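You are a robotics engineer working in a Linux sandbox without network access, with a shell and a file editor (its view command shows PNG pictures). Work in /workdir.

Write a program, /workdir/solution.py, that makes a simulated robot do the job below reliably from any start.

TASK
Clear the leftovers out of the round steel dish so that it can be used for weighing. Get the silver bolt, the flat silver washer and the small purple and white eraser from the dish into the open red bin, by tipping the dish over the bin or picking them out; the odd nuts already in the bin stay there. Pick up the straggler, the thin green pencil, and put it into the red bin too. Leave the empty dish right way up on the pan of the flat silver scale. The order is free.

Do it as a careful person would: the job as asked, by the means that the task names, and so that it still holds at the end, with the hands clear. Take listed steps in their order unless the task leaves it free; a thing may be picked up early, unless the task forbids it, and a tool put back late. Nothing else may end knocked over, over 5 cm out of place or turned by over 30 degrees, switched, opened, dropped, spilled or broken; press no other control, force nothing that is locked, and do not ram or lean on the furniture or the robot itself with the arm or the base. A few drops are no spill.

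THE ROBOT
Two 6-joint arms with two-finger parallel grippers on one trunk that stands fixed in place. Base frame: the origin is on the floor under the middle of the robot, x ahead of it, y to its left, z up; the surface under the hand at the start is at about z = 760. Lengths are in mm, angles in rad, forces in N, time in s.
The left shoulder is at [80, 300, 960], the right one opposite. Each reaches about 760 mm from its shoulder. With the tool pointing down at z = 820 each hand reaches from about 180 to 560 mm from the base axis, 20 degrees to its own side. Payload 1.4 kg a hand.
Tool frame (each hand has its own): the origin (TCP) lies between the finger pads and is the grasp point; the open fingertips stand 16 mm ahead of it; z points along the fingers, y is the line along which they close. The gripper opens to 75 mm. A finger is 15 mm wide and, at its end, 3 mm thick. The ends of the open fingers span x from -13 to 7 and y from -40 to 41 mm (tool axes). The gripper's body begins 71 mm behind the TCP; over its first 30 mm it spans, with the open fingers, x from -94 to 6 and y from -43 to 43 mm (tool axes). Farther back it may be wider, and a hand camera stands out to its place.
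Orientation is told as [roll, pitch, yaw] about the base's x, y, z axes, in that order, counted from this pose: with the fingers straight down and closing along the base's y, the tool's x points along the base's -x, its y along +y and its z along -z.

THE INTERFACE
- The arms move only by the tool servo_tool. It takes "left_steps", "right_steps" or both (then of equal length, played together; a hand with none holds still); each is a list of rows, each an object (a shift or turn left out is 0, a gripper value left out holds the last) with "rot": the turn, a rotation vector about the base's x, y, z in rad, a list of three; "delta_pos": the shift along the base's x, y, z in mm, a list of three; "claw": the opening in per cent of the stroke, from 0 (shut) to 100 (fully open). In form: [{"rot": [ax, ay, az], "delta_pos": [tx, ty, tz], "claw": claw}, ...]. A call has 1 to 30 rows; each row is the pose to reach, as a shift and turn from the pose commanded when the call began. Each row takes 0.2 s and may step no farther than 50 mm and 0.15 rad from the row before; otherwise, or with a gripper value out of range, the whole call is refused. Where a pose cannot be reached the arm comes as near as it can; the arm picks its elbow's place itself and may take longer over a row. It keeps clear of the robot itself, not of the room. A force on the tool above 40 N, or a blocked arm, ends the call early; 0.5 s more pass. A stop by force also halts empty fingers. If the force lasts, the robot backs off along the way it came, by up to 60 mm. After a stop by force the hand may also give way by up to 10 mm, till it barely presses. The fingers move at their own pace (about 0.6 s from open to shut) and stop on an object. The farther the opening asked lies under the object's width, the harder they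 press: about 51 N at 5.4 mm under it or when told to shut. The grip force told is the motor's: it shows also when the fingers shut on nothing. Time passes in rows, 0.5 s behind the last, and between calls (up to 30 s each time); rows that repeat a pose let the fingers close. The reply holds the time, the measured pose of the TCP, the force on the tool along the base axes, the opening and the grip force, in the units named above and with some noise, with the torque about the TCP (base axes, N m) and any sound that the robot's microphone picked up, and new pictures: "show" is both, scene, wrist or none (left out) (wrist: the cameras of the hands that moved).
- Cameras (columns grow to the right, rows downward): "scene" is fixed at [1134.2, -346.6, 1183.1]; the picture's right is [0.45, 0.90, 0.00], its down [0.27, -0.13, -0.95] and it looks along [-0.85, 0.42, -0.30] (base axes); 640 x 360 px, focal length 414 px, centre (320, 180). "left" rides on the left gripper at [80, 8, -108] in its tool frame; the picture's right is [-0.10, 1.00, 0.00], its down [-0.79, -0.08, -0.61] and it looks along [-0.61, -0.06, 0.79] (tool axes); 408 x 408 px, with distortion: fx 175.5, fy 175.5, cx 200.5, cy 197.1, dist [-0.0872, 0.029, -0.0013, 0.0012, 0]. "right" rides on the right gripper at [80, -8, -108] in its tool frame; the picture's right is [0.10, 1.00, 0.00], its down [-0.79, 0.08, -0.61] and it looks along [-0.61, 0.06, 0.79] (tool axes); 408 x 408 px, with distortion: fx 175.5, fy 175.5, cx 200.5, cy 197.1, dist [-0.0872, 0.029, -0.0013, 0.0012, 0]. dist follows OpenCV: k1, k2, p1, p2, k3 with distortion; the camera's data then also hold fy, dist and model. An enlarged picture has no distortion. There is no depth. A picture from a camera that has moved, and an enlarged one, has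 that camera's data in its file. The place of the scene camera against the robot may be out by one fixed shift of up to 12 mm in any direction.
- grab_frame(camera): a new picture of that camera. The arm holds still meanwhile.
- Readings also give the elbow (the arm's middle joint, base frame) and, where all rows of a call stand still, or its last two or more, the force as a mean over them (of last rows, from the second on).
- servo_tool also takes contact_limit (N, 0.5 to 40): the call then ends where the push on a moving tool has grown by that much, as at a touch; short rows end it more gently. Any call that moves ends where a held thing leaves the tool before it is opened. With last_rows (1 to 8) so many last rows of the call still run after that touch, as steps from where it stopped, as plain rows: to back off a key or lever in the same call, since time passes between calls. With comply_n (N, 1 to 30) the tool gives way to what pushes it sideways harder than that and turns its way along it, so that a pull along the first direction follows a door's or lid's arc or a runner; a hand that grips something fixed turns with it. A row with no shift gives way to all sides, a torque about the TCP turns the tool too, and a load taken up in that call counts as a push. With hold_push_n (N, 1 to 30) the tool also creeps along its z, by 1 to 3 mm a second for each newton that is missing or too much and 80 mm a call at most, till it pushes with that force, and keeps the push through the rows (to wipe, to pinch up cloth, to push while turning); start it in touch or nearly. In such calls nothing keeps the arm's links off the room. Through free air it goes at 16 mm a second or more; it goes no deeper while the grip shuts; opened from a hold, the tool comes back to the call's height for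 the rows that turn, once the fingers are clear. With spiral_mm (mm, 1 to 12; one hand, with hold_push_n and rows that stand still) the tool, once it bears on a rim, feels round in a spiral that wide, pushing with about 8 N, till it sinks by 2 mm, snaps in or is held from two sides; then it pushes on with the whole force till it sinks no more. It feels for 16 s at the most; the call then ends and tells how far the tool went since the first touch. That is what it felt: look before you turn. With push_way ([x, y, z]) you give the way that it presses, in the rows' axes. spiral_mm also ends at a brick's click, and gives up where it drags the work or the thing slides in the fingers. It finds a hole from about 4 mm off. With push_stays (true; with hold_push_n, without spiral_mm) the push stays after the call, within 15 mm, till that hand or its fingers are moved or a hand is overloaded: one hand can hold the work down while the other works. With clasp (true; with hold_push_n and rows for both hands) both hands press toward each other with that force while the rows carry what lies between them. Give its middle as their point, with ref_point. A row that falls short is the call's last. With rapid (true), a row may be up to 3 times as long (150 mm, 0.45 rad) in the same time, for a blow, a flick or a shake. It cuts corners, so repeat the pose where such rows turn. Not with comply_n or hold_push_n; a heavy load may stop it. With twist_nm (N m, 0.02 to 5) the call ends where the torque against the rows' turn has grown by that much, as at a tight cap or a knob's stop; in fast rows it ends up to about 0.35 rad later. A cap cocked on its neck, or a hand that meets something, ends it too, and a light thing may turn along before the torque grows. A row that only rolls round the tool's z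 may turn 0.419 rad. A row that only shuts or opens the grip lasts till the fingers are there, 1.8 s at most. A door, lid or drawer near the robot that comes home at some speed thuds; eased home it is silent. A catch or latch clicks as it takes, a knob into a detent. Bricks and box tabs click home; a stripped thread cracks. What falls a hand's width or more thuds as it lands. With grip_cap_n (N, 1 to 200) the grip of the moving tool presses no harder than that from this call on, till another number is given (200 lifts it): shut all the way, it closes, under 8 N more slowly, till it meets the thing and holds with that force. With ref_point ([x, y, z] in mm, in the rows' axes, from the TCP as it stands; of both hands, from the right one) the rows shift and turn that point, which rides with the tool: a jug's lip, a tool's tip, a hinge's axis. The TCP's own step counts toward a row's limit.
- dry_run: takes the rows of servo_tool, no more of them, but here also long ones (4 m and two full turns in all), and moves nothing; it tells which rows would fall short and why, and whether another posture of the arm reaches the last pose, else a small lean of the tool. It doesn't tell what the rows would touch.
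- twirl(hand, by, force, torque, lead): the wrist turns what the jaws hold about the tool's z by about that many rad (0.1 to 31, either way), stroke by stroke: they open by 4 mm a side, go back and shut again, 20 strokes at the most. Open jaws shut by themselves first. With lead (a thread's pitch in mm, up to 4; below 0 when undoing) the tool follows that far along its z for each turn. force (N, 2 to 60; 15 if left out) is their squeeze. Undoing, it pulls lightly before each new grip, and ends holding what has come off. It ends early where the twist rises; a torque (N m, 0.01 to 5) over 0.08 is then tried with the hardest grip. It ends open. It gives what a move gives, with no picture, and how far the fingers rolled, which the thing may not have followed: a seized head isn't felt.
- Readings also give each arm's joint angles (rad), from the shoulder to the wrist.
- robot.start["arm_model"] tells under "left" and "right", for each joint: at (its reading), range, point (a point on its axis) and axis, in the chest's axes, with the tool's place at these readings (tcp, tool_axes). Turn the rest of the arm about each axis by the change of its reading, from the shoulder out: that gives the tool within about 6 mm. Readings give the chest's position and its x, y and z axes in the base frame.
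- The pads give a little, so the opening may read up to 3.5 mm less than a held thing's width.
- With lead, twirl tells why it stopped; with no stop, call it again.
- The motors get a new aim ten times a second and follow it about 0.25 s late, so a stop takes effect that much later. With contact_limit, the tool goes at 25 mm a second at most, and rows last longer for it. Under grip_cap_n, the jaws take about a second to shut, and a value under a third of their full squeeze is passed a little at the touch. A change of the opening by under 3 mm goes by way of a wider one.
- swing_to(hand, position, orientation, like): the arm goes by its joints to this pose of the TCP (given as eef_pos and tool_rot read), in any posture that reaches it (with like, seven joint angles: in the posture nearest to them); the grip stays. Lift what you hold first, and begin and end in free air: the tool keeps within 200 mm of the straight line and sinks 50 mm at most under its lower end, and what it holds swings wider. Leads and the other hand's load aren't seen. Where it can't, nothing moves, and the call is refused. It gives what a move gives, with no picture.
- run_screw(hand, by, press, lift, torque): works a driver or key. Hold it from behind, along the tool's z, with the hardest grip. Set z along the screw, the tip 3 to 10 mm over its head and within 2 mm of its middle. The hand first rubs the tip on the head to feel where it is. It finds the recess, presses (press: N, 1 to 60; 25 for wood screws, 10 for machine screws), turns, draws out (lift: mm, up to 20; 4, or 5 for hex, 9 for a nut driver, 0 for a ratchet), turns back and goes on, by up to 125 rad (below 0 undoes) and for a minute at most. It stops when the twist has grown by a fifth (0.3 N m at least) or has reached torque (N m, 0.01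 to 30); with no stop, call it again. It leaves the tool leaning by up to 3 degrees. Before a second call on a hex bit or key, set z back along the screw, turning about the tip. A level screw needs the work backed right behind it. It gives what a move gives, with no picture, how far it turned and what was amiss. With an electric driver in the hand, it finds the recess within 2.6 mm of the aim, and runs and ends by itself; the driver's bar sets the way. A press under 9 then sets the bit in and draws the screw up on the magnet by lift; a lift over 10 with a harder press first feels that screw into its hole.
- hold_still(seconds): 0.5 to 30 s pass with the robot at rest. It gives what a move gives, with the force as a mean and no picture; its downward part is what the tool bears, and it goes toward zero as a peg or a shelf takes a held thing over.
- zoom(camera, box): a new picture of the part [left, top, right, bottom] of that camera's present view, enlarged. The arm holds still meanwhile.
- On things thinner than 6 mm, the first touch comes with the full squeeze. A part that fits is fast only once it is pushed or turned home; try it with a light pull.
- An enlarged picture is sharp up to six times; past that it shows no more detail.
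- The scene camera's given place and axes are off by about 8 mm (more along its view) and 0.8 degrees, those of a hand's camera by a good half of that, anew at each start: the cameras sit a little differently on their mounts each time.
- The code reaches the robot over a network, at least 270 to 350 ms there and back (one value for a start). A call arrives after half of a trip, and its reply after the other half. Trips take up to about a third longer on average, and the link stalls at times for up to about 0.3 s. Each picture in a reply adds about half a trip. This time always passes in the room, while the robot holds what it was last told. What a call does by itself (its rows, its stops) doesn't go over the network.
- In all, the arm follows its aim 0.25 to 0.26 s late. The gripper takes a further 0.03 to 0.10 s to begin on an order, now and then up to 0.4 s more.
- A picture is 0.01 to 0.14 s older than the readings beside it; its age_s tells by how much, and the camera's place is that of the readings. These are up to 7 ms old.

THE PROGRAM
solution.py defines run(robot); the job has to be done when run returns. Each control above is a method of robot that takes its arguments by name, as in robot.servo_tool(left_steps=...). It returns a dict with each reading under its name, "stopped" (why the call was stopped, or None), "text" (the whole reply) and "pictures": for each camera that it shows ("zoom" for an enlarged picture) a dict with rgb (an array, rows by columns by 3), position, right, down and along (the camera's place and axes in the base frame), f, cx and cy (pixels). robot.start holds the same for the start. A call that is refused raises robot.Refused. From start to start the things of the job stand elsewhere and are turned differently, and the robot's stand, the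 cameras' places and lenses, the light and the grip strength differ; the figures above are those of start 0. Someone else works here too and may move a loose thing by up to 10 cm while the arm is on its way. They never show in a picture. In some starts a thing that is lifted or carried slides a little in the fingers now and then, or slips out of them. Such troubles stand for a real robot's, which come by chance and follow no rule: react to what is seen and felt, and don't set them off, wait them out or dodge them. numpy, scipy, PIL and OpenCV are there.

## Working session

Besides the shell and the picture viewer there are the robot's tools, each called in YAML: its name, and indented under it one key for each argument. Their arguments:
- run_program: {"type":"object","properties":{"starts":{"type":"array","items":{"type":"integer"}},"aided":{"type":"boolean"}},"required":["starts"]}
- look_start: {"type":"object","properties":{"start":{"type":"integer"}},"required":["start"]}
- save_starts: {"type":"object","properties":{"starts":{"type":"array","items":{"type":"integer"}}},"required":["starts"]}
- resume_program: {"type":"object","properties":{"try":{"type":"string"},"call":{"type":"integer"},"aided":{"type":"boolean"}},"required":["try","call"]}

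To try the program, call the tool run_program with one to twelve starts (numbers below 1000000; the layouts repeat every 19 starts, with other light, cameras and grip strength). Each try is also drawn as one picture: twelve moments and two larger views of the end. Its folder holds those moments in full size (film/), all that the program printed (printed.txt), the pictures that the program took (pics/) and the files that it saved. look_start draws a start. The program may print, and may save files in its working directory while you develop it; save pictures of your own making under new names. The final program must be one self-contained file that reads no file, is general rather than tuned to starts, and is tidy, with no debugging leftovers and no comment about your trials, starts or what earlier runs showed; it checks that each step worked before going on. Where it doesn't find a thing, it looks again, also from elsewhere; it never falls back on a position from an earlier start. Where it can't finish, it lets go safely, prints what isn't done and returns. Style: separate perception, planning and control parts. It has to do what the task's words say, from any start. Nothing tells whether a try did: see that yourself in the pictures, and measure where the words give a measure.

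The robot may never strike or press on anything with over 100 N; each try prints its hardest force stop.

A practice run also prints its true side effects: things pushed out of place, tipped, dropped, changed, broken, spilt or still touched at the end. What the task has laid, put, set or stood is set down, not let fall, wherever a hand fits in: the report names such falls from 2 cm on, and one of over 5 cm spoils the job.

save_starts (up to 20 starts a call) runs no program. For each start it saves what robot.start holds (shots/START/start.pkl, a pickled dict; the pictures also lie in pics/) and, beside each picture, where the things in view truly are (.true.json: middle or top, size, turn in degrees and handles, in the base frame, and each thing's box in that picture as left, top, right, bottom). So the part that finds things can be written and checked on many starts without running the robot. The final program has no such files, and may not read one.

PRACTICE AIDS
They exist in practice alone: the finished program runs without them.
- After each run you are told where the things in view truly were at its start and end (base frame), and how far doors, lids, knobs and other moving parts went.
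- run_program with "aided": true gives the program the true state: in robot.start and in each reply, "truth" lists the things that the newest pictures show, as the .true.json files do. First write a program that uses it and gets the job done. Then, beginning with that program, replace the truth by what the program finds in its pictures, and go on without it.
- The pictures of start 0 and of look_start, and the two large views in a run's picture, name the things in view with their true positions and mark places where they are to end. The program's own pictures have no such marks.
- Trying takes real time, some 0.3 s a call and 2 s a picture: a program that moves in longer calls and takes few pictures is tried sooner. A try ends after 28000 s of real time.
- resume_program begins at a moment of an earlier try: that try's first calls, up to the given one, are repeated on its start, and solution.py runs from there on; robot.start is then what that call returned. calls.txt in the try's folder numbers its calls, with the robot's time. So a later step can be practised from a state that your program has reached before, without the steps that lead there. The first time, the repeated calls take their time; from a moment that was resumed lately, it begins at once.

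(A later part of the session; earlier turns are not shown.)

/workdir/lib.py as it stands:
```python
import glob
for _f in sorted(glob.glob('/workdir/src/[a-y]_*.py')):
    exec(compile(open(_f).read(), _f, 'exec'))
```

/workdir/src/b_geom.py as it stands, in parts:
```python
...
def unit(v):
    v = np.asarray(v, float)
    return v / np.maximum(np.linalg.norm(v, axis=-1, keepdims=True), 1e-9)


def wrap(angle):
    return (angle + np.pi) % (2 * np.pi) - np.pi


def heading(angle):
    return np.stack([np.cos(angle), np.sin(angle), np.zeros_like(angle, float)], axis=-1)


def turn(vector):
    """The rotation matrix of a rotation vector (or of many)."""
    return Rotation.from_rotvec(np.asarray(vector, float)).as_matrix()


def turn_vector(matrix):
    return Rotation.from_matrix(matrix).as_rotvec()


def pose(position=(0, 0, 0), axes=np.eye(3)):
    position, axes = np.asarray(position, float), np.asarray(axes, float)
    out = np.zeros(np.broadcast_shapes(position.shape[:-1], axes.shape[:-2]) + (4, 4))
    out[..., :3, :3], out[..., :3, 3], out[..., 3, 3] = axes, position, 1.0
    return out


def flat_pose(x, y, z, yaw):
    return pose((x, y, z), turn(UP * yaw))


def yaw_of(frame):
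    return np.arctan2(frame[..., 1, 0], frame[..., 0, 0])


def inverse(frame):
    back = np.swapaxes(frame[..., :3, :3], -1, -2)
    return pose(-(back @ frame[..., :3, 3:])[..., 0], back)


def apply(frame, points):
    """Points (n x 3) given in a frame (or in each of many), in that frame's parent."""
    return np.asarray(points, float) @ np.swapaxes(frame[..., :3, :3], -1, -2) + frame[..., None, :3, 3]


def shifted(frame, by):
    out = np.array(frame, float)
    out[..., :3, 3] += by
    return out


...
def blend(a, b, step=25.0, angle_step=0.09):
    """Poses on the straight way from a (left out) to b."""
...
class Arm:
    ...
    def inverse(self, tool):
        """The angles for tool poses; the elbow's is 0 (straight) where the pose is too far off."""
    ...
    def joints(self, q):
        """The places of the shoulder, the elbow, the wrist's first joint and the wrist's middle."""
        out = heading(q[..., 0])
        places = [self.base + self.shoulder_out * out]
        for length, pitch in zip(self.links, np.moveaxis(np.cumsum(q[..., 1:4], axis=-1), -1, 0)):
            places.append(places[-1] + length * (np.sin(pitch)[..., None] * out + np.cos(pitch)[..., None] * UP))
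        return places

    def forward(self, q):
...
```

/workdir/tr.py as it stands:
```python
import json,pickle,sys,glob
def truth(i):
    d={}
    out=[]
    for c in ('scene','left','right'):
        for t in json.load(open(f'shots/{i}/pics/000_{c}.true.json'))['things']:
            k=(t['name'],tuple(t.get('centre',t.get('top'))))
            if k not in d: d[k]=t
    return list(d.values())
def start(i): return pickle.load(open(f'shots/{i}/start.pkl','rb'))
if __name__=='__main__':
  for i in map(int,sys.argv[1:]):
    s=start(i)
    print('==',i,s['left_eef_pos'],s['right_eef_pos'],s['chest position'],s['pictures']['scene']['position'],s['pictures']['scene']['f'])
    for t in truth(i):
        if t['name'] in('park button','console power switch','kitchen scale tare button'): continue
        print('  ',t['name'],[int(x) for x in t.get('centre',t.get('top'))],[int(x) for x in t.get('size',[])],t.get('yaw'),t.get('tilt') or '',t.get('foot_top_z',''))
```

View /workdir/v/a.png

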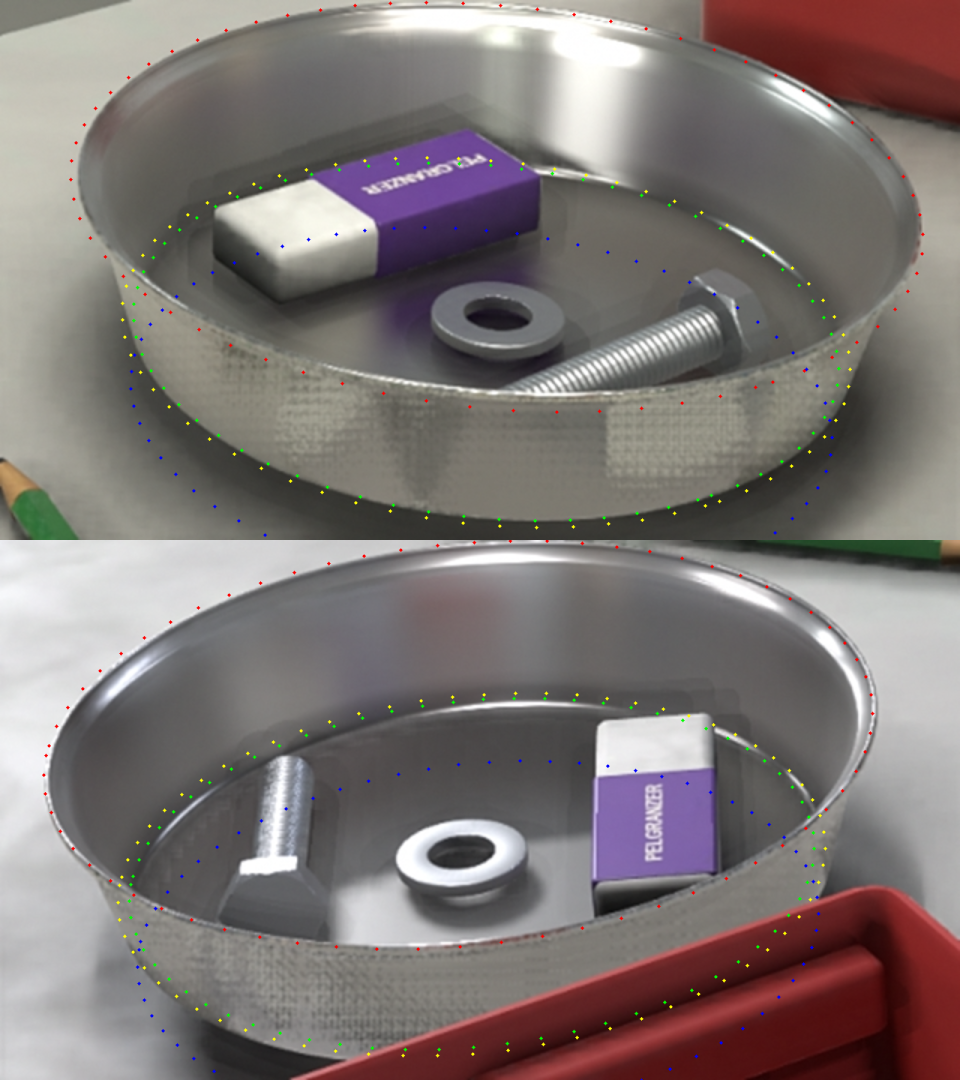

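```bash
cd /workdir; cat > src/c_things.py <<'E'


# ======================================================================================
# What the things and the hand are like
# ======================================================================================
# A thing's frame stands at the middle of its underside, with z up. The bin's low front and
# the scale's display face their frames' -y; the pencil lies along its frame's x.

TABLE = 760.0
DISH_RADIUS, DISH_HEIGHT = 74.0, 42.0
DISH_FLOOR_RADIUS, DISH_FLOOR = 61.0, 13.0
DISH_FLARE = np.radians(18)
BIN_SIZE = np.array([150.0, 235.0, 125.0])
BIN_FRONT, BIN_WALL = 62.0, 6.0
SCALE_SIZE = np.array([170.0, 220.0, 18.0])
SCALE_PAN = np.array([0.0, 18.0, 18.0])
PENCIL_LENGTH, PENCIL_RADIUS = 172.0, 4.0
FINGERTIP, STROKE = 16.0, 75.0


def ring(radius, height, count):
    return radius * heading(np.arange(count) * 2 * np.pi / count) + UP * height


def balls(points, radius):
    return np.column_stack([points, np.full(len(points), float(radius))])


def ball_row(a, b, count, radius):
    return balls(np.linspace(a, b, count), radius)


def finger_balls(opening):
    """Balls (x, y, z, radius) that fill both fingers, in the tool frame."""
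    rows = []
    for z, back, radius, count in ((13, -7, 3, 3), (4, -15, 3.5, 4), (-6, -23, 4.5, 4), (-17, -31, 6, 4),
                                   (-30, -40, 8.5, 4), (-46, -55, 12, 4), (-60, -80, 13, 6)):
        for side in (-1, 1):
            y = side * (opening / 2 + radius)
            rows.append(ball_row((7 - radius, y, z), (back, y, z), count, radius))
    return np.vstack(rows)


PALM_BALLS = np.vstack(
    [ball_row((-4, y, -73), (-84, y, -73), 6, 12) for y in (-36, 36)]
    + [ball_row((x, -18, -73), (x, 18, -73), 3, 12) for x in (-4, -84)]
    + [ball_row((-44, 0, -105), (-44, 0, -165), 3, 33), balls([(-80, 0, -100)], 18),
       ball_row((0, 0, -125), (70, 0, -120), 6, 12), balls([(88, -7, -118), (88, 7, -118)], 18)])
DISH_BALLS = np.vstack([balls(ring(70, 38, 32), 5), balls(ring(58, 20, 20), 9), balls(ring(46, 7, 12), 7)])
PENCIL_BALLS = ball_row((-82, 0, 4), (82, 0, 4), 15, PENCIL_RADIUS)


def moved_balls(frame, shape):
    return np.column_stack([apply(frame, shape[:, :3]), shape[:, 3]])
E
cat > src/p_plan.py <<'E'


# ======================================================================================
# Planning
# ======================================================================================

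def grid(*values):
    """All combinations of the values, as one array for each."""
    return [a.ravel() for a in np.meshgrid(*[np.asarray(v, float) for v in values], indexing="ij")]


def about(axis, angles):
    return turn(np.asarray(axis, float) * np.asarray(angles, float)[..., None])


class Obstacles:
    """The known solids of the room, and how far balls stay from them."""

    FAR = 60.0

    def __init__(self, things, other_arm=None):
        self.boxes = [(np.eye(4), (-45, -385, 850), (135, 385, 925)), (np.eye(4), (-60, -60, 0), (60, 60, 1600))]
        self.dish = things.get("dish")
        self.other_arm = other_arm
        if things.get("bin") is not None:
            x, y, z = BIN_SIZE / (2, 2, 1)
            self.boxes += [(things["bin"], low, high) for low, high in (
                ((-x, -y, 0), (BIN_WALL - x, y, z)), ((x - BIN_WALL, -y, 0), (x, y, z)),
                ((-x, y - BIN_WALL, 0), (x, y, z)), ((-x, y - 14, z - 28), (x, y, z)),
                ((-x, -y, 0), (x, BIN_WALL - y, BIN_FRONT)))]
        if things.get("scale") is not None:
            x, y, z = SCALE_SIZE / (2, 2, 1)
            self.boxes.append((things["scale"], (-x, -y, 0), (x, y, z)))

    def distance(self, centres, radii):
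        """The least gap for each set of balls; centres is sets x balls x 3."""
        out = np.full(centres.shape[:-1], self.FAR)
        radii = np.broadcast_to(radii, out.shape)
        for frame, low, high in self.boxes:
            near = centres[..., 2] - radii < frame[2, 3] + high[2] + self.FAR
            local = (centres[near] - frame[:3, 3]) @ frame[:3, :3]
            beyond = np.maximum(np.subtract(low, local), local - high)
            away = np.linalg.norm(np.maximum(beyond, 0), axis=-1) + np.minimum(beyond.max(axis=-1), 0)
            out[near] = np.minimum(out[near], away - radii[near])
        if self.dish is not None:
            local = (centres - self.dish[:3, 3]) @ self.dish[:3, :3]
            wall = DISH_RADIUS - np.clip(DISH_HEIGHT - local[..., 2], 0, 30) * np.tan(DISH_FLARE)
            beyond = np.stack([np.hypot(local[..., 0], local[..., 1]) - wall, local[..., 2] - DISH_HEIGHT], axis=-1)
            away = np.linalg.norm(np.maximum(beyond, 0), axis=-1) + np.minimum(beyond.max(axis=-1), 0)
            out = np.minimum(out, away - radii)
        if self.other_arm is not None:
            for *centre, radius in self.other_arm:
                out = np.minimum(out, np.linalg.norm(centres - centre, axis=-1) - radius - radii)
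        return out.min(axis=-1)


class Planner:
    """Finds grasps, pours, places and ways for one arm among given obstacles."""

    LEAST_SLACK = 0.08
    DISH_OPENING, PENCIL_OPENING = 26.0, 28.0
    RIM_HOLD = np.array([69.0, 0.0, 38.0])
    POUR_TILTS = np.radians([30, 55, 75, 95, 110, 122])
    LIP_HEIGHTS = np.arange(70.0, 231.0, 16.0)

    def __init__(self, arm, things, other_arm=None):
        self.arm, self.things, self.other_arm = arm, things, other_arm

    def obstacles(self, *without):
        return Obstacles({name: frame for name, frame in self.things.items() if name not in without}, self.other_arm)

    def link_balls(self, q):
        """The centres and radii of balls that fill the links from the elbow to the wrist."""
        _, elbow, first, wrist = self.arm.joints(q)
        motor = wrist + 68 * np.cross(unit(wrist - first), heading(q[..., 0] + np.pi / 2))
        centres = [elbow + share * (first - elbow) for share in (0, 0.3, 0.55, 0.8, 1)] + [wrist, motor]
        return np.stack(centres, axis=-2), np.array([50, 32, 32, 35, 46, 38, 38.0])

    def room(self, tools, obstacles, opening, load=None, floor=None):
        """The slack of the joints and the gap to the obstacles for each tool pose.

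        load is balls in the tool frame, one set for all poses or one for each. With floor, the
        fingers and the load have to stay over that height too. The gap is -99 out of reach.
        """
        shape = tools.shape[:-2]
        tools = tools.reshape(-1, 4, 4)
        q = self.arm.inverse(tools)
        slack, gaps = self.arm.slack(q), np.full(len(tools), -99.0)
        reachable = np.flatnonzero(slack > 0)
        fingers = finger_balls(opening)
        if load is not None and load.ndim > 2:
            load = np.broadcast_to(load, shape + load.shape[-2:]).reshape(len(tools), -1, 4)
        for start in range(0, len(reachable), 1000):
            some = reachable[start:start + 1000]
            groups = [(*self.link_balls(q[some]), TABLE), (apply(tools[some], PALM_BALLS[:, :3]), PALM_BALLS[:, 3], TABLE),
                      (apply(tools[some], fingers[:, :3]), fingers[:, 3], floor)]
            if load is not None:
                held = load[some] if load.ndim > 2 else load
                groups.append((apply(tools[some], held[..., :3]), held[..., 3], floor))
            least = np.full(len(some), np.inf)
            for centres, radii, lowest in groups:
                least = np.minimum(least, obstacles.distance(centres, radii))
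                if lowest is not None:
                    least = np.minimum(least, (centres[..., 2] - radii).min(axis=-1) - lowest)
            gaps[some] = least
        return slack.reshape(shape), gaps.reshape(shape)

    def merit(self, slack, gaps, enough_gap, least_gap):
        """0 for ample room, lower for less, and minus infinity for too little."""
        value = -3.0 * np.maximum(0.3 - slack, 0) - 1.5 * np.maximum(1 - gaps / enough_gap, 0)
        return np.where((slack >= self.LEAST_SLACK) & (gaps >= least_gap), value, -np.inf)

    # ---- ways through free air ----

    def joint_way(self, points):
        """Tool poses along straight lines in joint space through the given angles."""
        q = [points[0][None]]
        for a, b in zip(points[:-1], points[1:]):
            fine = self.arm.forward(np.linspace(a, b, 9))
            travel = np.linalg.norm(np.diff(fine[:, :3, 3], axis=0), axis=1).max() * 8
            spin = np.linalg.norm(turn_vector(fine[1:, :3, :3] @ np.swapaxes(fine[:-1, :3, :3], 1, 2)), axis=1).max() * 8
            q.append(np.linspace(a, b, int(max(travel / 30, spin / 0.11)) + 2)[1:])
        return self.arm.forward(np.vstack(q))

    def way(self, start, goal, opening, load=None, without=(), upright=None, margin=25.0):
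        """Tool poses from start to goal that keep clear; upright is a tool-frame axis to keep up."""
        obstacles = self.obstacles(*without)
        first, last = self.arm.inverse(start), self.arm.inverse(goal)
        ends = np.array([start, goal])
        end_slack, end_gaps = self.room(ends, obstacles, opening, load, TABLE)
        random = np.random.default_rng(0)
        best, best_lack = None, np.inf
        for attempt in range(120):
            vias = []
            if attempt:
                lift, spread = 0.06 * (1 + (attempt - 1) % 8), 0.02 * ((attempt - 1) // 8)
                for share in (0.08, 0.92):
                    via = first + share * (last - first) + lift * np.array([0, -0.8, -0.5, 0.9, 0, 0])
                    via += spread * random.normal(size=6)
                    via[2] = max(via[2], 0.45)
                    vias.append(np.clip(via, self.arm.limits[:, 0] + 0.12, self.arm.limits[:, 1] - 0.12))
            tools = self.joint_way([first, *vias, last])
            slack, gaps = self.room(tools, obstacles, opening, load, TABLE)
            from_ends = np.linalg.norm(tools[:, None, :3, 3] - ends[:, :3, 3], axis=-1)
            wanted = np.minimum(margin, (end_gaps - 2 + 0.25 * from_ends).min(axis=1))
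            lack = max(0.0, (wanted - gaps).max()) + 500 * max(0.0, min(end_slack.min(), 0.05) - slack.min() - 0.01)
            if upright is not None:
                lean = np.arccos(np.clip((tools[:, :3, :3] @ upright)[:, 2], -1, 1))
                lack += 100 * max(0.0, lean.max() - max(np.radians(40), lean[0], lean[-1]) - 0.02)
            if lack < best_lack:
                best, best_lack = tools[1:], lack
            if lack == 0:
                break
        return best if best_lack < margin - 8 else None

    # ---- the dish ----

    def rim_grip(self, outward, lean):
        """The tool pose in the frame of a dish that is pinched at its rim on that frame's x."""
        normal = np.array([np.cos(DISH_FLARE), 0, -np.sin(DISH_FLARE)])
        down = np.array([-np.sin(DISH_FLARE), 0, -np.cos(DISH_FLARE)])
        y = outward * normal
        axes = np.column_stack([np.cross(y, down), y, down]) @ turn((0, -lean, 0))
        return pose(self.RIM_HOLD + down * FINGERTIP - axes[:, 2] * FINGERTIP, axes)

    def dish_grasps(self, centre, contents=()):
        """(merit, tool pose, grip) for the ways to pinch the rim of a dish that stands at centre."""
        around, outward, lean = grid(np.radians(np.arange(0, 360, 15)), (-1, 1), np.radians([5, 20, 35]))
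        grips = np.array([self.rim_grip(*choice) for choice in zip(outward, lean)])
        tools = pose(centre, about(UP, around)) @ grips
        obstacles = self.obstacles("dish")
        stages = np.stack([tools, hover_over(tools, 55), shifted(tools, UP * 70)])
        slack, gaps = self.room(stages, obstacles, self.DISH_OPENING)
        merit = self.merit(slack.min(axis=0), gaps.min(axis=0), 25, 7) - 0.3 * np.abs(lean - np.radians(20))
        for point in contents:
            apart = np.linalg.norm(tools[:, :2, 3] - point[:2], axis=1)
            merit -= 0.5 * np.clip((45 - apart) / 20, 0, 1)
        return [(merit[i], tools[i], grips[i]) for i in np.argsort(-merit) if np.isfinite(merit[i])]

    def dish_place(self, grip, spot, *without):
        """(merit, tool pose) for standing the held dish at spot, turned as suits the arm best."""
        tools = pose(spot, about(UP, np.radians(np.arange(0, 360, 7.5)))) @ grip
        stages = np.stack([tools, shifted(tools, UP * 45), hover_over(tools, 45)])
        slack, gaps = self.room(stages, self.obstacles("dish", *without), self.DISH_OPENING)
        merit = self.merit(slack.min(axis=0), gaps.min(axis=0), 25, 8)
        best = np.argmax(merit)
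        return merit[best], tools[best]

    def pour(self, grip):
        """(merit, tool poses) for tipping the held dish with its lowest lip over the bin's middle."""
        bin_frame, obstacles = self.things["bin"], self.obstacles("dish")
        lip_at, toward = grid(np.radians([90, 112, 135, 157, 180, 203, 225, 248, 270]), np.radians(np.arange(0, 360, 20)))
        way_in_bin = heading(toward)
        aim = apply(bin_frame, (0, 12, 0) - way_in_bin * (14, 25, 0))
        aim[:, 2] = TABLE
        toward = toward + yaw_of(bin_frame)
        tilted = (about(UP, toward)[:, None] @ about((0, 1, 0), self.POUR_TILTS)[None] @ about(UP, -lip_at)[:, None])
        lip = DISH_RADIUS * heading(lip_at) + UP * DISH_HEIGHT
        dishes = pose(aim[:, None] - (tilted @ lip[:, None, :, None])[..., 0], tilted)
        tools = np.stack([shifted(dishes @ grip, UP * height) for height in self.LIP_HEIGHTS], axis=2)
        q = self.arm.inverse(tools)
        usable = (self.arm.slack(q) >= self.LEAST_SLACK).any(axis=2).all(axis=1)
        if not usable.any():
            return -np.inf, None
        tools, way_in_bin, lip_at = tools[usable], way_in_bin[usable], lip_at[usable]
        load = moved_balls(inverse(grip), DISH_BALLS)
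        slack, gaps = self.room(tools, obstacles, 3.0, load)
        fall_counts = np.where(self.POUR_TILTS > np.radians(70), 0.012, 0.002)[:, None]
        merit = self.merit(slack, gaps, 28, 18) - fall_counts * (self.LIP_HEIGHTS - self.LIP_HEIGHTS[0])
        level = merit.argmax(axis=2)
        merit = merit.max(axis=2)
        keys = np.take_along_axis(tools, level[..., None, None, None], axis=2)[:, :, 0]
        steps = np.abs(np.diff(self.arm.inverse(keys), axis=1)).max(axis=(1, 2))
        total = (0.5 * merit.mean(axis=1) + 0.5 * merit.min(axis=1) - 2 * np.maximum(steps - 0.6, 0)
                 + 0.15 * way_in_bin[:, 1] - 0.2 * np.abs(np.sin(lip_at)))
        for i in np.argsort(-total)[:5]:
            if np.isfinite(total[i]):
                path = np.vstack([keys[i, :1]] + [blend(a, b, 15, 0.07) for a, b in zip(keys[i, :-1], keys[i, 1:])])
                slack, gaps = self.room(path, obstacles, 3.0, load)
                if slack.min() > 0.05 and gaps.min() > 13:
                    return total[i], path
        return -np.inf, None

    # ---- the pencil ----

    def pencil_grasps(self, pencil):
        """(merit, tool pose, grip) for the ways to pinch a pencil that lies on a level surface."""
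        along, flip, lean, side = grid((-30, -15, 0, 15, 30), (0, np.pi), np.radians([-20, -10, 0, 10, 20, 30, 40]),
                                       np.radians([-12, 0, 12]))
        axes = about(UP, flip) @ about((1, 0, 0), side) @ about((0, 1, 0), -lean) @ TOOL_DOWN
        grips = pose(along[:, None] * (1.0, 0, 0) - axes[:, :, 2] * FINGERTIP + UP * 1.0, axes)
        tools = pencil @ grips
        stages = np.stack([tools, hover_over(tools, 55), shifted(tools, UP * 70)])
        slack, gaps = self.room(stages, self.obstacles(), self.PENCIL_OPENING)
        merit = (self.merit(slack.min(axis=0), gaps.min(axis=0), 16, 4) - 0.004 * np.abs(along)
                 - 0.3 * np.abs(lean - 0.1) - 2.0 * np.abs(side))
        return [(merit[i], tools[i], grips[i]) for i in np.argsort(-merit) if np.isfinite(merit[i])]

    def pencil_into_bin(self, grip):
        """(merit, tool pose low in the bin, tool pose over the bin) for the held pencil."""
        x, y, end, skew, dip, roll = grid((-16, 0, 16), (-10, 0, 8), (-np.pi / 2, np.pi / 2), np.radians([-12, 0, 12]),
                                          np.radians([-12, 0, 12]), np.radians([-24, -12, 0, 12, 24]))
        axes = about(UP, end + skew) @ about((0, 1, 0), dip) @ about((1, 0, 0), roll)
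        height = 6 + np.abs(np.sin(dip)) * PENCIL_LENGTH / 2
        tools = self.things["bin"] @ pose(np.column_stack([x, y, height]), axes) @ grip
        load, obstacles = moved_balls(inverse(grip), PENCIL_BALLS), self.obstacles()
        slack, gaps = self.room(tools, obstacles, 22.0, load)
        merit = self.merit(slack, gaps, 20, 5) - 2.0 * np.abs(dip) - 0.3 * np.abs(roll)
        best = (-np.inf, None, None)
        for i in np.argsort(-merit)[:12]:
            if merit[i] <= best[0]:
                break
            inward = unit((self.arm.base - tools[i, :3, 3]) * (1, 1, 0))
            for tilt in (0.0, 0.12, 0.24, 0.36):
                over = shifted(tools[i], UP * (BIN_SIZE[2] + 22))
                over[:3, :3] = turn(np.cross(UP, inward) * tilt) @ over[:3, :3]
                slack, gaps = self.room(blend(over, tools[i], 15), obstacles, 22.0, load)
                value = merit[i] + 0.5 * self.merit(slack.min(), gaps.min(), 20, 4) - 0.2 * tilt
                if value > best[0]:
                    best = (value, tools[i], over)
        return best


def hover_over(tool, distance):
    """The tool pose drawn back by that far, halfway between straight up and along the fingers."""
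    return shifted(tool, distance * unit(UP - tool[..., :3, 2]))
E
cat > t2.py <<'E'
from lib import *
from tr import *
import time
np.set_printoptions(precision=2,suppress=True,linewidth=200)
NAMES={'dish':'steel parts dish','bin':'parts bin','scale':'kitchen scale','pencil':'pencil'}
def things(i):
    T={t['name']:t for t in truth(i)}
    return {k:flat_pose(*T[n]['centre'][:2],760,np.radians(T[n]['yaw'])) for k,n in NAMES.items()},T
if __name__=='__main__':
  for i in range(19):
    s=start(i); th,T=things(i); arms={h:Arm(s['arm_model'][h],np.array(s['chest position'])) for h in HANDS}
    P=Planner(arms['left'],th); t0=time.time()
    G=P.dish_grasps(th['dish'][:3,3],[np.array(T['eraser']['centre'])]); pan=apply(th['scale'],SCALE_PAN[None])[0]
    res={}
    for m,tool,g in G:
        k=g.tobytes()
        if k not in res: res[k]=(m,tool,g,P.pour(g),P.dish_place(g,pan))
    print('==',i,'%.1fs'%(time.time()-t0))
    for m,tool,g,(pm,path),(sm,st) in res.values():
        lip=None if path is None else apply(path[-1]@inverse(g),ring(74,42,36))[:,2].min()
        print('  out %+d lean %2.0f'%(np.sign(g[0,1]),np.degrees(np.arcsin(abs(g[1,2])))),'g %.2f az %4.0f'%(m,np.degrees(yaw_of(tool@inverse(g)))),'pour %.2f'%pm,lip and int(lip),'scale %.2f'%sm,end=' |')
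    t0=time.time(); G=P.pencil_grasps(th['pencil']); best=(-np.inf,)
    for m,tool,g in G[:25]:
        if m<best[0]: break
        b=P.pencil_into_bin(g)
        if m+b[0]>best[0]: best=(m+b[0],m,b[0])
    print('\n  pencil',len(G),np.array(best),'%.1fs'%(time.time()-t0))
E
python3 t2.py
```

```text
== 0 0.1s
  out -1 lean 20 g -0.00 az -120 pour -inf None scale -0.92 |  out -1 lean 35 g -0.08 az  -90 pour -1.84 958 scale -0.60 |  out -1 lean  5 g -0.08 az -135 pour -inf None scale -inf |  out +1 lean 35 g -0.47 az  150 pour -1.62 958 scale -0.60 |  out +1 lean 20 g -1.17 az  165 pour -inf None scale -0.94 |
  pencil 30 [-0.28 -0.19 -0.09] 0.3s
== 1 0.1s
  out -1 lean 20 g -0.00 az -120 pour -inf None scale -0.53 |  out -1 lean 35 g -0.08 az -105 pour -1.53 958 scale -0.60 |  out -1 lean  5 g -0.08 az -135 pour -inf None scale -0.46 |  out +1 lean 35 g -0.57 az  165 pour -1.97 958 scale -0.60 |  out +1 lean 20 g -1.06 az  165 pour -inf None scale -0.53 |  out +1 lean  5 g -1.13 az  180 pour -inf None scale -0.46 |
  pencil 70 [-0.15 -0.02 -0.13] 0.5s
== 2 0.1s
  out -1 lean 20 g -0.00 az -135 pour -2.23 990 scale -inf |  out +1 lean  5 g -0.08 az  105 pour -inf None scale -inf |  out -1 lean 35 g -0.08 az -135 pour -1.58 958 scale -inf |  out +1 lean 35 g -0.20 az  150 pour -1.74 958 scale -inf |  out -1 lean  5 g -0.26 az -165 pour -2.83 990 scale -inf |  out +1 lean 20 g -0.34 az  105 pour -2.53 990 scale -inf |
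  pencil 21 [-0.28 -0.19 -0.09] 0.1s
== 3 0.1s
  out +1 lean 20 g -0.00 az  135 pour -inf None scale -inf |  out -1 lean 20 g -0.00 az -135 pour -inf None scale -inf |  out +1 lean 35 g -0.08 az  120 pour -1.80 958 scale -1.08 |  out -1 lean 35 g -0.08 az -135 pour -1.79 958 scale -1.08 |  out -1 lean  5 g -0.13 az -150 pour -inf None scale -inf |  out +1 lean  5 g -0.13 az  150 pour -inf None scale -inf |
  pencil 22 [-0.34 -0.25 -0.09] 0.2s
== 4 0.1s
  out +1 lean 20 g -0.00 az  120 pour -2.55 990 scale -0.53 |  out -1 lean 20 g -0.00 az  -75 pour -2.30 990 scale -0.53 |  out +1 lean  5 g -0.08 az  135 pour -2.41 990 scale -0.46 |  out +1 lean 35 g -0.08 az  135 pour -1.54 974 scale -0.60 |  out -1 lean  5 g -0.08 az -105 pour -2.50 990 scale -0.46 |  out -1 lean 35 g -0.08 az -135 pour -1.41 958 scale -0.60 |
  pencil 116 [-0.38 -0.33 -0.05] 1.2s
== 5 0.1s
  out +1 lean 20 g -0.00 az  120 pour -2.57 990 scale -inf |  out -1 lean 20 g -0.00 az  150 pour -2.59 990 scale -inf |  out +1 lean 35 g -0.08 az   75 pour -1.74 958 scale -inf |  out +1 lean  5 g -0.08 az  135 pour -2.75 990 scale -inf |  out -1 lean 35 g -0.08 az -135 pour -2.00 958 scale -inf |  out -1 lean  5 g -0.10 az  150 pour -2.79 990 scale -inf |
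  pencil 18 [-0.34 -0.25 -0.09] 0.2s
== 6 0.1s
  out -1 lean 20 g -0.00 az -120 pour -inf None scale -inf |  out +1 lean 35 g -0.08 az  135 pour -1.79 958 scale -0.79 |  out -1 lean 35 g -0.08 az -120 pour -1.78 958 scale -0.79 |  out -1 lean  5 g -0.08 az -135 pour -inf None scale -inf |  out +1 lean 20 g -0.08 az  150 pour -inf None scale -inf |  out +1 lean  5 g -0.26 az  165 pour -inf None scale -inf |
  pencil 52 [-0.17 -0.07 -0.09] 0.2s
== 7 0.1s
  out -1 lean 20 g -0.00 az   -0 pour -inf None scale -0.53 |  out +1 lean 20 g -0.00 az   45 pour -inf None scale -0.53 |  out +1 lean  5 g -0.08 az   30 pour -inf None scale -0.46 |  out -1 lean  5 g -0.08 az    0 pour -inf None scale -0.46 |  out -1 lean 35 g -0.08 az   15 pour -inf None scale -0.60 |  out +1 lean 35 g -0.44 az   30 pour -inf None scale -0.60 |
  pencil 105 [-0.12 -0.02 -0.09] 0.5s
== 8 0.0s
  out -1 lean 20 g -0.00 az -135 pour -inf None scale -inf |  out -1 lean 35 g -0.08 az -135 pour -inf None scale -inf |  out -1 lean  5 g -0.13 az -150 pour -inf None scale -inf |  out +1 lean 35 g -0.20 az  150 pour -1.55 958 scale -inf |  out +1 lean 20 g -0.99 az  165 pour -inf None scale -inf |
  pencil 0 [-inf] 0.0s
== 9 0.1s
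  out -1 lean 20 g -0.00 az -120 pour -2.15 990 scale -0.53 |  out -1 lean 35 g -0.08 az -105 pour -1.53 958 scale -0.60 |  out -1 lean  5 g -0.08 az -135 pour -2.27 990 scale -0.46 |  out +1 lean 35 g -0.20 az  150 pour -1.70 974 scale -0.60 |  out +1 lean 20 g -0.20 az  165 pour -2.16 974 scale -0.53 |  out +1 lean  5 g -0.53 az  180 pour -2.57 990 scale -0.46 |
  pencil 56 [-0.53 -0.08 -0.44] 1.0s
== 10 0.0s
  out -1 lean 20 g -0.00 az -120 pour -inf None scale -inf |  out +1 lean 35 g -0.08 az  135 pour -inf None scale -0.63 |  out -1 lean 35 g -0.08 az -120 pour -inf None scale -0.63 |  out +1 lean 20 g -0.08 az  150 pour -inf None scale -inf |  out -1 lean  5 g -0.13 az -150 pour -inf None scale -inf |  out +1 lean  5 g -0.26 az  165 pour -inf None scale -inf |
  pencil 44 [-0.75 -0.07 -0.67] 1.3s
== 11 0.1s
  out -1 lean 20 g -0.00 az -120 pour -inf None scale -inf |  out -1 lean 35 g -0.08 az -135 pour -2.00 958 scale -1.09 |  out -1 lean  5 g -0.13 az -150 pour -inf None scale -inf |  out +1 lean 35 g -0.20 az  150 pour -1.53 958 scale -1.09 |  out +1 lean 20 g -0.31 az  165 pour -inf None scale -inf |  out +1 lean  5 g -0.74 az  105 pour -inf None scale -inf |
  pencil 52 [-0.17 -0.07 -0.09] 0.3s
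== 12 0.1s
  out -1 lean 20 g -0.00 az -120 pour -2.02 990 scale -inf |  out -1 lean 35 g -0.08 az  -90 pour -1.60 958 scale -0.60 |  out -1 lean  5 g -0.08 az -135 pour -inf None scale -inf |  out +1 lean  5 g -0.14 az  105 pour -inf None scale -inf |  out +1 lean 35 g -0.30 az  150 pour -1.70 942 scale -0.60 |  out +1 lean 20 g -0.43 az  165 pour -2.34 974 scale -inf |
  pencil 8 [-2.07 -0.84 -1.23] 0.7s
== 13 0.1s
  out -1 lean 20 g -0.00 az -120 pour -2.42 990 scale -0.53 |  out +1 lean 35 g -0.08 az  135 pour -1.67 958 scale -0.60 |  out -1 lean 35 g -0.08 az -135 pour -1.78 958 scale -0.60 |  out -1 lean  5 g -0.08 az -135 pour -2.57 990 scale -0.46 |  out +1 lean 20 g -0.08 az  150 pour -2.28 990 scale -0.53 |  out +1 lean  5 g -0.26 az  165 pour -2.42 990 scale -0.46 |
  pencil 77 [-0.47 -0.02 -0.44] 1.9s
== 14 0.1s
  out +1 lean 20 g -0.00 az   60 pour -inf None scale -inf |  out -1 lean 20 g -0.00 az -120 pour -inf None scale -inf |  out +1 lean 35 g -0.08 az   75 pour -1.50 958 scale -0.68 |  out +1 lean  5 g -0.08 az  105 pour -inf None scale -inf |  out -1 lean  5 g -0.08 az -135 pour -inf None scale -inf |  out -1 lean 35 g -0.08 az -120 pour -1.69 958 scale -0.69 |
  pencil 55 [-0.56 -0.08 -0.47] 1.4s
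== 15 0.1s
  out -1 lean 20 g -0.00 az -120 pour -2.25 990 scale -0.53 |  out -1 lean 35 g -0.08 az  -90 pour -1.69 958 scale -0.60 |  out -1 lean  5 g -0.08 az -135 pour -2.76 990 scale -0.47 |  out +1 lean 35 g -0.20 az  150 pour -1.33 958 scale -0.60 |  out +1 lean 20 g -0.20 az  165 pour -2.31 990 scale -0.53 |  out +1 lean  5 g -0.42 az  165 pour -inf None scale -0.47 |
  pencil 50 [-0.59 -0.14 -0.44] 1.4s
== 16 0.1s
  out +1 lean 20 g -0.00 az  120 pour -inf None scale -0.53 |  out -1 lean 20 g -0.00 az -105 pour -inf None scale -0.53 |  out +1 lean 35 g -0.08 az  105 pour -1.84 958 scale -0.60 |  out +1 lean  5 g -0.08 az  120 pour -inf None scale -0.46 |  out -1 lean 35 g -0.08 az -105 pour -1.61 958 scale -0.60 |  out -1 lean  5 g -0.08 az -135 pour -inf None scale -0.46 |
  pencil 35 [-1.02 -0.19 -0.83] 0.8s
== 17 0.1s
  out -1 lean 20 g -0.00 az -135 pour -1.96 990 scale -inf |  out -1 lean 35 g -0.08 az -120 pour -1.51 974 scale -inf |  out -1 lean  5 g -0.10 az  150 pour -2.31 990 scale -inf |  out +1 lean  5 g -0.17 az  105 pour -2.22 974 scale -inf |  out +1 lean 20 g -0.45 az  105 pour -2.21 990 scale -inf |  out +1 lean 35 g -1.03 az  150 pour -1.69 974 scale -inf |
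  pencil 10 [-1.8  -0.52 -1.28] 0.4s
== 18 0.1s
  out +1 lean 20 g -0.00 az  120 pour -inf None scale -0.53 |  out -1 lean 20 g -0.00 az  -90 pour -inf None scale -0.53 |  out +1 lean  5 g -0.08 az  135 pour -inf None scale -0.46 |  out +1 lean 35 g -0.08 az  135 pour -inf None scale -0.60 |  out -1 lean 35 g -0.08 az -105 pour -1.51 958 scale -0.60 |  out -1 lean  5 g -0.08 az -135 pour -inf None scale -0.46 |
  pencil 68 [-0.15 -0.02 -0.13] 0.5s
```

```bash
cd /workdir; cat > t3.py <<'E'
from t2 import *
i=0
s=start(i); th,T=things(i); arm=Arm(s['arm_model']['left'],np.array(s['chest position']))
P=Planner(arm,th)
g=P.rim_grip(1,np.radians(35)); m,path=P.pour(g)
for t in path[::3]:
    d=t@inverse(g); q=arm.inverse(t)
    c,r=P.link_balls(q)
    print(t[:3,3],'z',t[:3,2],'n',d[:3,2],q,'%.2f'%arm.slack(q),'lip %.0f'%apply(d,ring(74,42,36))[:,2].min(),'links',c[:,2]-r,'palm %.0f'%(apply(t,PALM_BALLS[:,:3])[:,2]-PALM_BALLS[:,3]).min())
E
python3 t3.py
```

```text
[ 556.68  462.78 1007.21] z [ 0.56 -0.21 -0.8 ] n [-0.3  -0.4   0.87] [ 0.38  0.66  0.67  1.31 -0.41  0.98] 0.42 lip 942 links [1118.78 1155.11 1170.39 1182.67 1183.89 1127.17 1160.06] palm 1033
[ 546.52  449.29 1020.63] z [ 0.65 -0.09 -0.76] n [-0.39 -0.52  0.76] [ 0.32  0.42  1.04  1.02 -0.3   0.99] 0.76 lip 933 links [1151.06 1177.16 1183.91 1187.66 1182.06 1131.59 1173.22] palm 1043
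[ 536.35  435.8  1034.06] z [ 0.73  0.02 -0.68] n [-0.47 -0.62  0.62] [ 0.26  0.24  1.31  0.78 -0.17  1.02] 0.99 lip 927 links [1166.31 1185.46 1186.42 1184.38 1174.15 1130.81 1179.76] palm 1051
[ 522.44  417.34 1041.33] z [ 0.81  0.12 -0.58] n [-0.54 -0.71  0.45] [ 0.18  0.08  1.59  0.52 -0.03  1.07] 0.99 lip 918 links [1173.17 1183.72 1177.51 1168.3  1152.34 1117.49 1172.91] palm 1048
[ 506.64  396.38 1045.52] z [ 0.87  0.2  -0.45] n [-0.58 -0.77  0.26] [ 0.07 -0.05  1.85  0.24  0.14  1.14] 0.91 lip 910 links [1173.62 1174.56 1160.34 1143.12 1120.74 1095.43 1156.14] palm 1037
[ 488.96  372.92 1030.3 ] z [ 0.92  0.27 -0.29] n [-0.6  -0.8   0.05] [-0.04 -0.1   2.13 -0.15  0.31  1.26] 0.69 lip 889 links [1172.72 1157.17 1129.22 1098.26 1064.9  1050.12 1114.82] palm 1007
[ 471.67  349.97 1022.58] z [ 0.94  0.3  -0.13] n [-0.59 -0.79 -0.15] [-0.15 -0.05  2.33 -0.56  0.46  1.41] 0.48 lip 881 links [1173.63 1142.34 1101.27 1057.19 1013.34 1010.48 1077.74] palm 985
[ 455.15  328.05 1029.85] z [0.95 0.31 0.03] n [-0.57 -0.75 -0.34] [-0.25  0.05  2.45 -0.96  0.57  1.61] 0.33 lip 894 links [1173.59 1131.01 1080.52 1027.03  975.64  986.15 1054.11] palm 978
[ 442.82  311.68 1069.03] z [0.94 0.3  0.16] n [-0.53 -0.7  -0.48] [-0.32  0.02  2.46 -1.11  0.62  1.79] 0.19 lip 941 links [1173.88 1131.92 1081.95 1028.98  978.   1000.16 1066.9 ] palm 1001
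```

```bash
cd /workdir; python3 - <<'E'
s=open('src/p_plan.py').read()
a=s.index('    def pour(self, grip):'); b=s.index('    # ---- the pencil ----')
new='''    def pour(self, grip):
        """(merit, tool poses) for tipping the held dish with its lowest lip over the bin's middle."""
        options = [self.pour_over_lip(grip, lip_at) for lip_at in np.radians(np.arange(70, 291, 20))]
        return max(options, key=lambda option: option[0])

    def pour_over_lip(self, grip, lip_at):
        """The best pour over one point of the rim; at each tilt the dish may swivel, rise or sink."""
        bin_frame, obstacles = self.things["bin"], self.obstacles("dish")
        toward, height = grid(np.radians(np.arange(0, 360, 12)), self.LIP_HEIGHTS)
        aim = apply(bin_frame, (0, 12, 0) - heading(toward) * (14, 25, 0) + UP * height[:, None])
        tilted = about(UP, toward + yaw_of(bin_frame)) @ about((0, 1, 0), self.POUR_TILTS)[:, None] @ about(UP, -lip_at)
        tools = pose(aim - tilted @ (DISH_RADIUS * heading(lip_at) + UP * DISH_HEIGHT), tilted) @ grip
        q = self.arm.inverse(tools)
        if not (self.arm.slack(q) >= self.LEAST_SLACK).any(axis=1).all():
            return -np.inf, None
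        load = moved_balls(inverse(grip), DISH_BALLS)
        spilling = (self.POUR_TILTS > np.radians(70))[:, None]
        merit = (self.merit(*self.room(tools, obstacles, 3.0, load), 28, 18)
                 + spilling * 0.1 * np.sin(toward) - np.where(spilling, 0.012, 0.002) * (height - self.LIP_HEIGHTS[0]))
        total, choices = merit[0], []
        for stage in range(1, len(merit)):
            step = np.abs(q[stage][:, None] - q[stage - 1][None]).max(axis=-1)
            swivel = np.abs(wrap(toward[:, None] - toward[None]))
            reach = total[None] - 4 * np.maximum(step - 0.45, 0) - 0.6 * swivel ** 2 - 0.003 * np.abs(height[:, None] - height[None])
            reach[step > 0.9] = -np.inf
            choices.append(reach.argmax(axis=1))
            total = reach.max(axis=1) + merit[stage]
        if not np.isfinite(total.max()):
            return -np.inf, None
        picks = [total.argmax()]
        for choice in choices[::-1]:
            picks.insert(0, choice[picks[0]])
        keys = tools[np.arange(len(picks)), picks]
        path = np.vstack([keys[:1]] + [blend(a, b, 15, 0.07) for a, b in zip(keys[:-1], keys[1:])])
        slack, gaps = self.room(path, obstacles, 3.0, load)
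        if slack.min() < 0.05 or gaps.min() < 13:
            return -np.inf, None
        return total.max() / 4 - 0.2 * abs(np.sin(lip_at)), path

'''
open('src/p_plan.py','w').write(s[:a]+new+s[b:])
E
cat > t3.py <<'E'
from t2 import *
for i in range(19):
    s=start(i); th,T=things(i); arm=Arm(s['arm_model']['left'],np.array(s['chest position']))
    P=Planner(arm,th); t0=time.time(); o=''
    for out in (1,-1):
      for lean in (5,20,35):
        g=P.rim_grip(out,np.radians(lean)); m,path=P.pour(g)
        if path is None: o+=' | %22s'%'-'; continue
        d=path@inverse(g); lip=apply(d,ring(74,42,36))[...,2].min(1); tilt=np.degrees(np.arccos(d[:,2,2]))
        o+=' | %.2f %3.0f %3.0f %3.0f l%4.0f'%(m,*[np.interp(a,tilt,lip)-760 for a in (80,100,122)],np.degrees(np.arctan2(-d[-1,2,1],-d[-1,2,0]))%360)
    print('%2d'%i,o,'%.1fs'%(time.time()-t0))
E
python3 t3.py
```

```text
 0  | -2.09 149 166 230 l 150 | -1.83 144 155 230 l 170 | -1.44 132 138 166 l 190 | -2.12 133 155 230 l 210 | -1.87 132 149 214 l 190 | -1.46 132 138 166 l 170 0.9s
 1  | -2.14 133 160 230 l 150 | -1.88 132 149 230 l 170 | -1.48 132 144 182 l 190 | -2.06 149 166 230 l 210 | -1.80 132 155 230 l 190 | -1.39 132 133 166 l 170 1.0s
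 2  | -2.05 133 155 214 l 150 | -1.83 132 149 198 l 190 | -1.46 132 138 166 l 190 | -2.03 145 155 214 l 210 | -1.81 152 176 230 l 190 | -1.45 132 144 182 l 170 1.0s
 3  | -2.25 145 160 230 l 150 | -1.93 148 165 230 l 170 | -1.48 132 133 166 l 190 | -2.26 133 150 230 l 210 | -1.94 132 155 230 l 190 | -1.52 132 133 166 l 170 0.9s
 4  | -1.97 149 165 214 l 150 | -1.72 132 144 198 l 190 | -1.33 132 138 182 l 190 | -1.98 149 166 214 l 210 | -1.75 148 165 214 l 190 | -1.40 132 138 166 l 170 1.0s
 5  | -1.98 133 155 214 l 150 | -1.80 148 160 230 l 170 | -1.40 132 144 182 l 190 | -2.06 133 155 214 l 210 | -1.84 137 160 230 l 190 | -1.46 132 144 182 l 170 1.0s
 6  | -2.26 149 171 230 l 150 | -1.96 132 149 230 l 170 | -1.51 128 117 166 l 190 | -2.29 133 155 230 l 210 | -1.99 132 144 230 l 190 | -1.51 132 133 166 l 170 1.0s
 7  |                      - |                      - | -1.93 144 154 230 l 190 |                      - |                      - | -1.38 134 128 118 l  90 0.5s
 8  | -2.23 149 160 230 l 150 | -1.91 144 155 230 l 170 | -1.48 132 133 166 l 190 | -2.22 133 144 230 l 210 | -1.93 132 155 230 l 190 | -1.49 132 138 182 l 170 0.9s
 9  | -1.97 149 166 214 l 150 | -1.75 148 165 214 l 170 | -1.42 148 154 182 l 190 | -1.95 137 165 214 l 210 | -1.68 132 144 198 l 170 | -1.28 132 138 182 l 170 1.0s
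10  |                      - |                      - | -1.68 132 144 198 l 170 |                      - |                      - | -1.48 132 144 198 l 190 0.5s
11  | -2.07 145 150 230 l 150 | -1.79 132 155 230 l 170 | -1.39 132 133 166 l 190 | -2.17 133 160 230 l 210 | -1.90 132 149 230 l 190 | -1.48 132 138 166 l 170 0.9s
12  | -2.06 149 165 214 l 150 | -1.85 148 160 214 l 190 | -1.51 132 138 166 l 190 | -1.81 137 166 230 l 210 | -1.61 136 165 214 l 190 | -1.28 132 138 182 l 170 1.0s
13  | -1.86 137 166 214 l 150 | -1.63 132 154 214 l 190 | -1.27 132 144 182 l 190 | -2.04 144 155 214 l 210 | -1.85 148 160 230 l 190 | -1.49 132 138 182 l 170 1.0s
14  | -1.94 133 155 230 l 150 | -1.68 133 144 230 l 170 | -1.27 132 133 166 l 190 | -2.13 149 160 230 l 210 | -1.89 148 160 230 l 190 | -1.48 132 138 166 l 170 1.0s
15  | -1.85 137 166 214 l 150 | -1.62 132 154 214 l 190 | -1.26 132 138 166 l 190 | -2.06 145 155 214 l 210 | -1.85 152 176 230 l 190 | -1.49 148 154 182 l 170 1.1s
16  | -2.12 133 155 230 l 150 | -1.77 132 160 230 l 170 | -1.30 132 133 166 l 190 | -2.20 149 160 230 l 210 | -1.90 148 165 230 l 190 | -1.48 128 117 166 l 170 1.0s
17  | -1.99 152 176 230 l 170 | -1.83 152 176 230 l 190 | -1.48 132 138 182 l 190 | -1.78 136 165 230 l 190 | -1.57 132 149 214 l 170 | -1.31 132 138 182 l 170 1.0s
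18  | -2.19 133 155 230 l 150 | -1.90 132 149 230 l 170 | -1.48 132 144 182 l 190 | -2.12 145 155 230 l 210 | -1.84 144 160 230 l 190 | -1.41 132 133 166 l 170 1.1s
```

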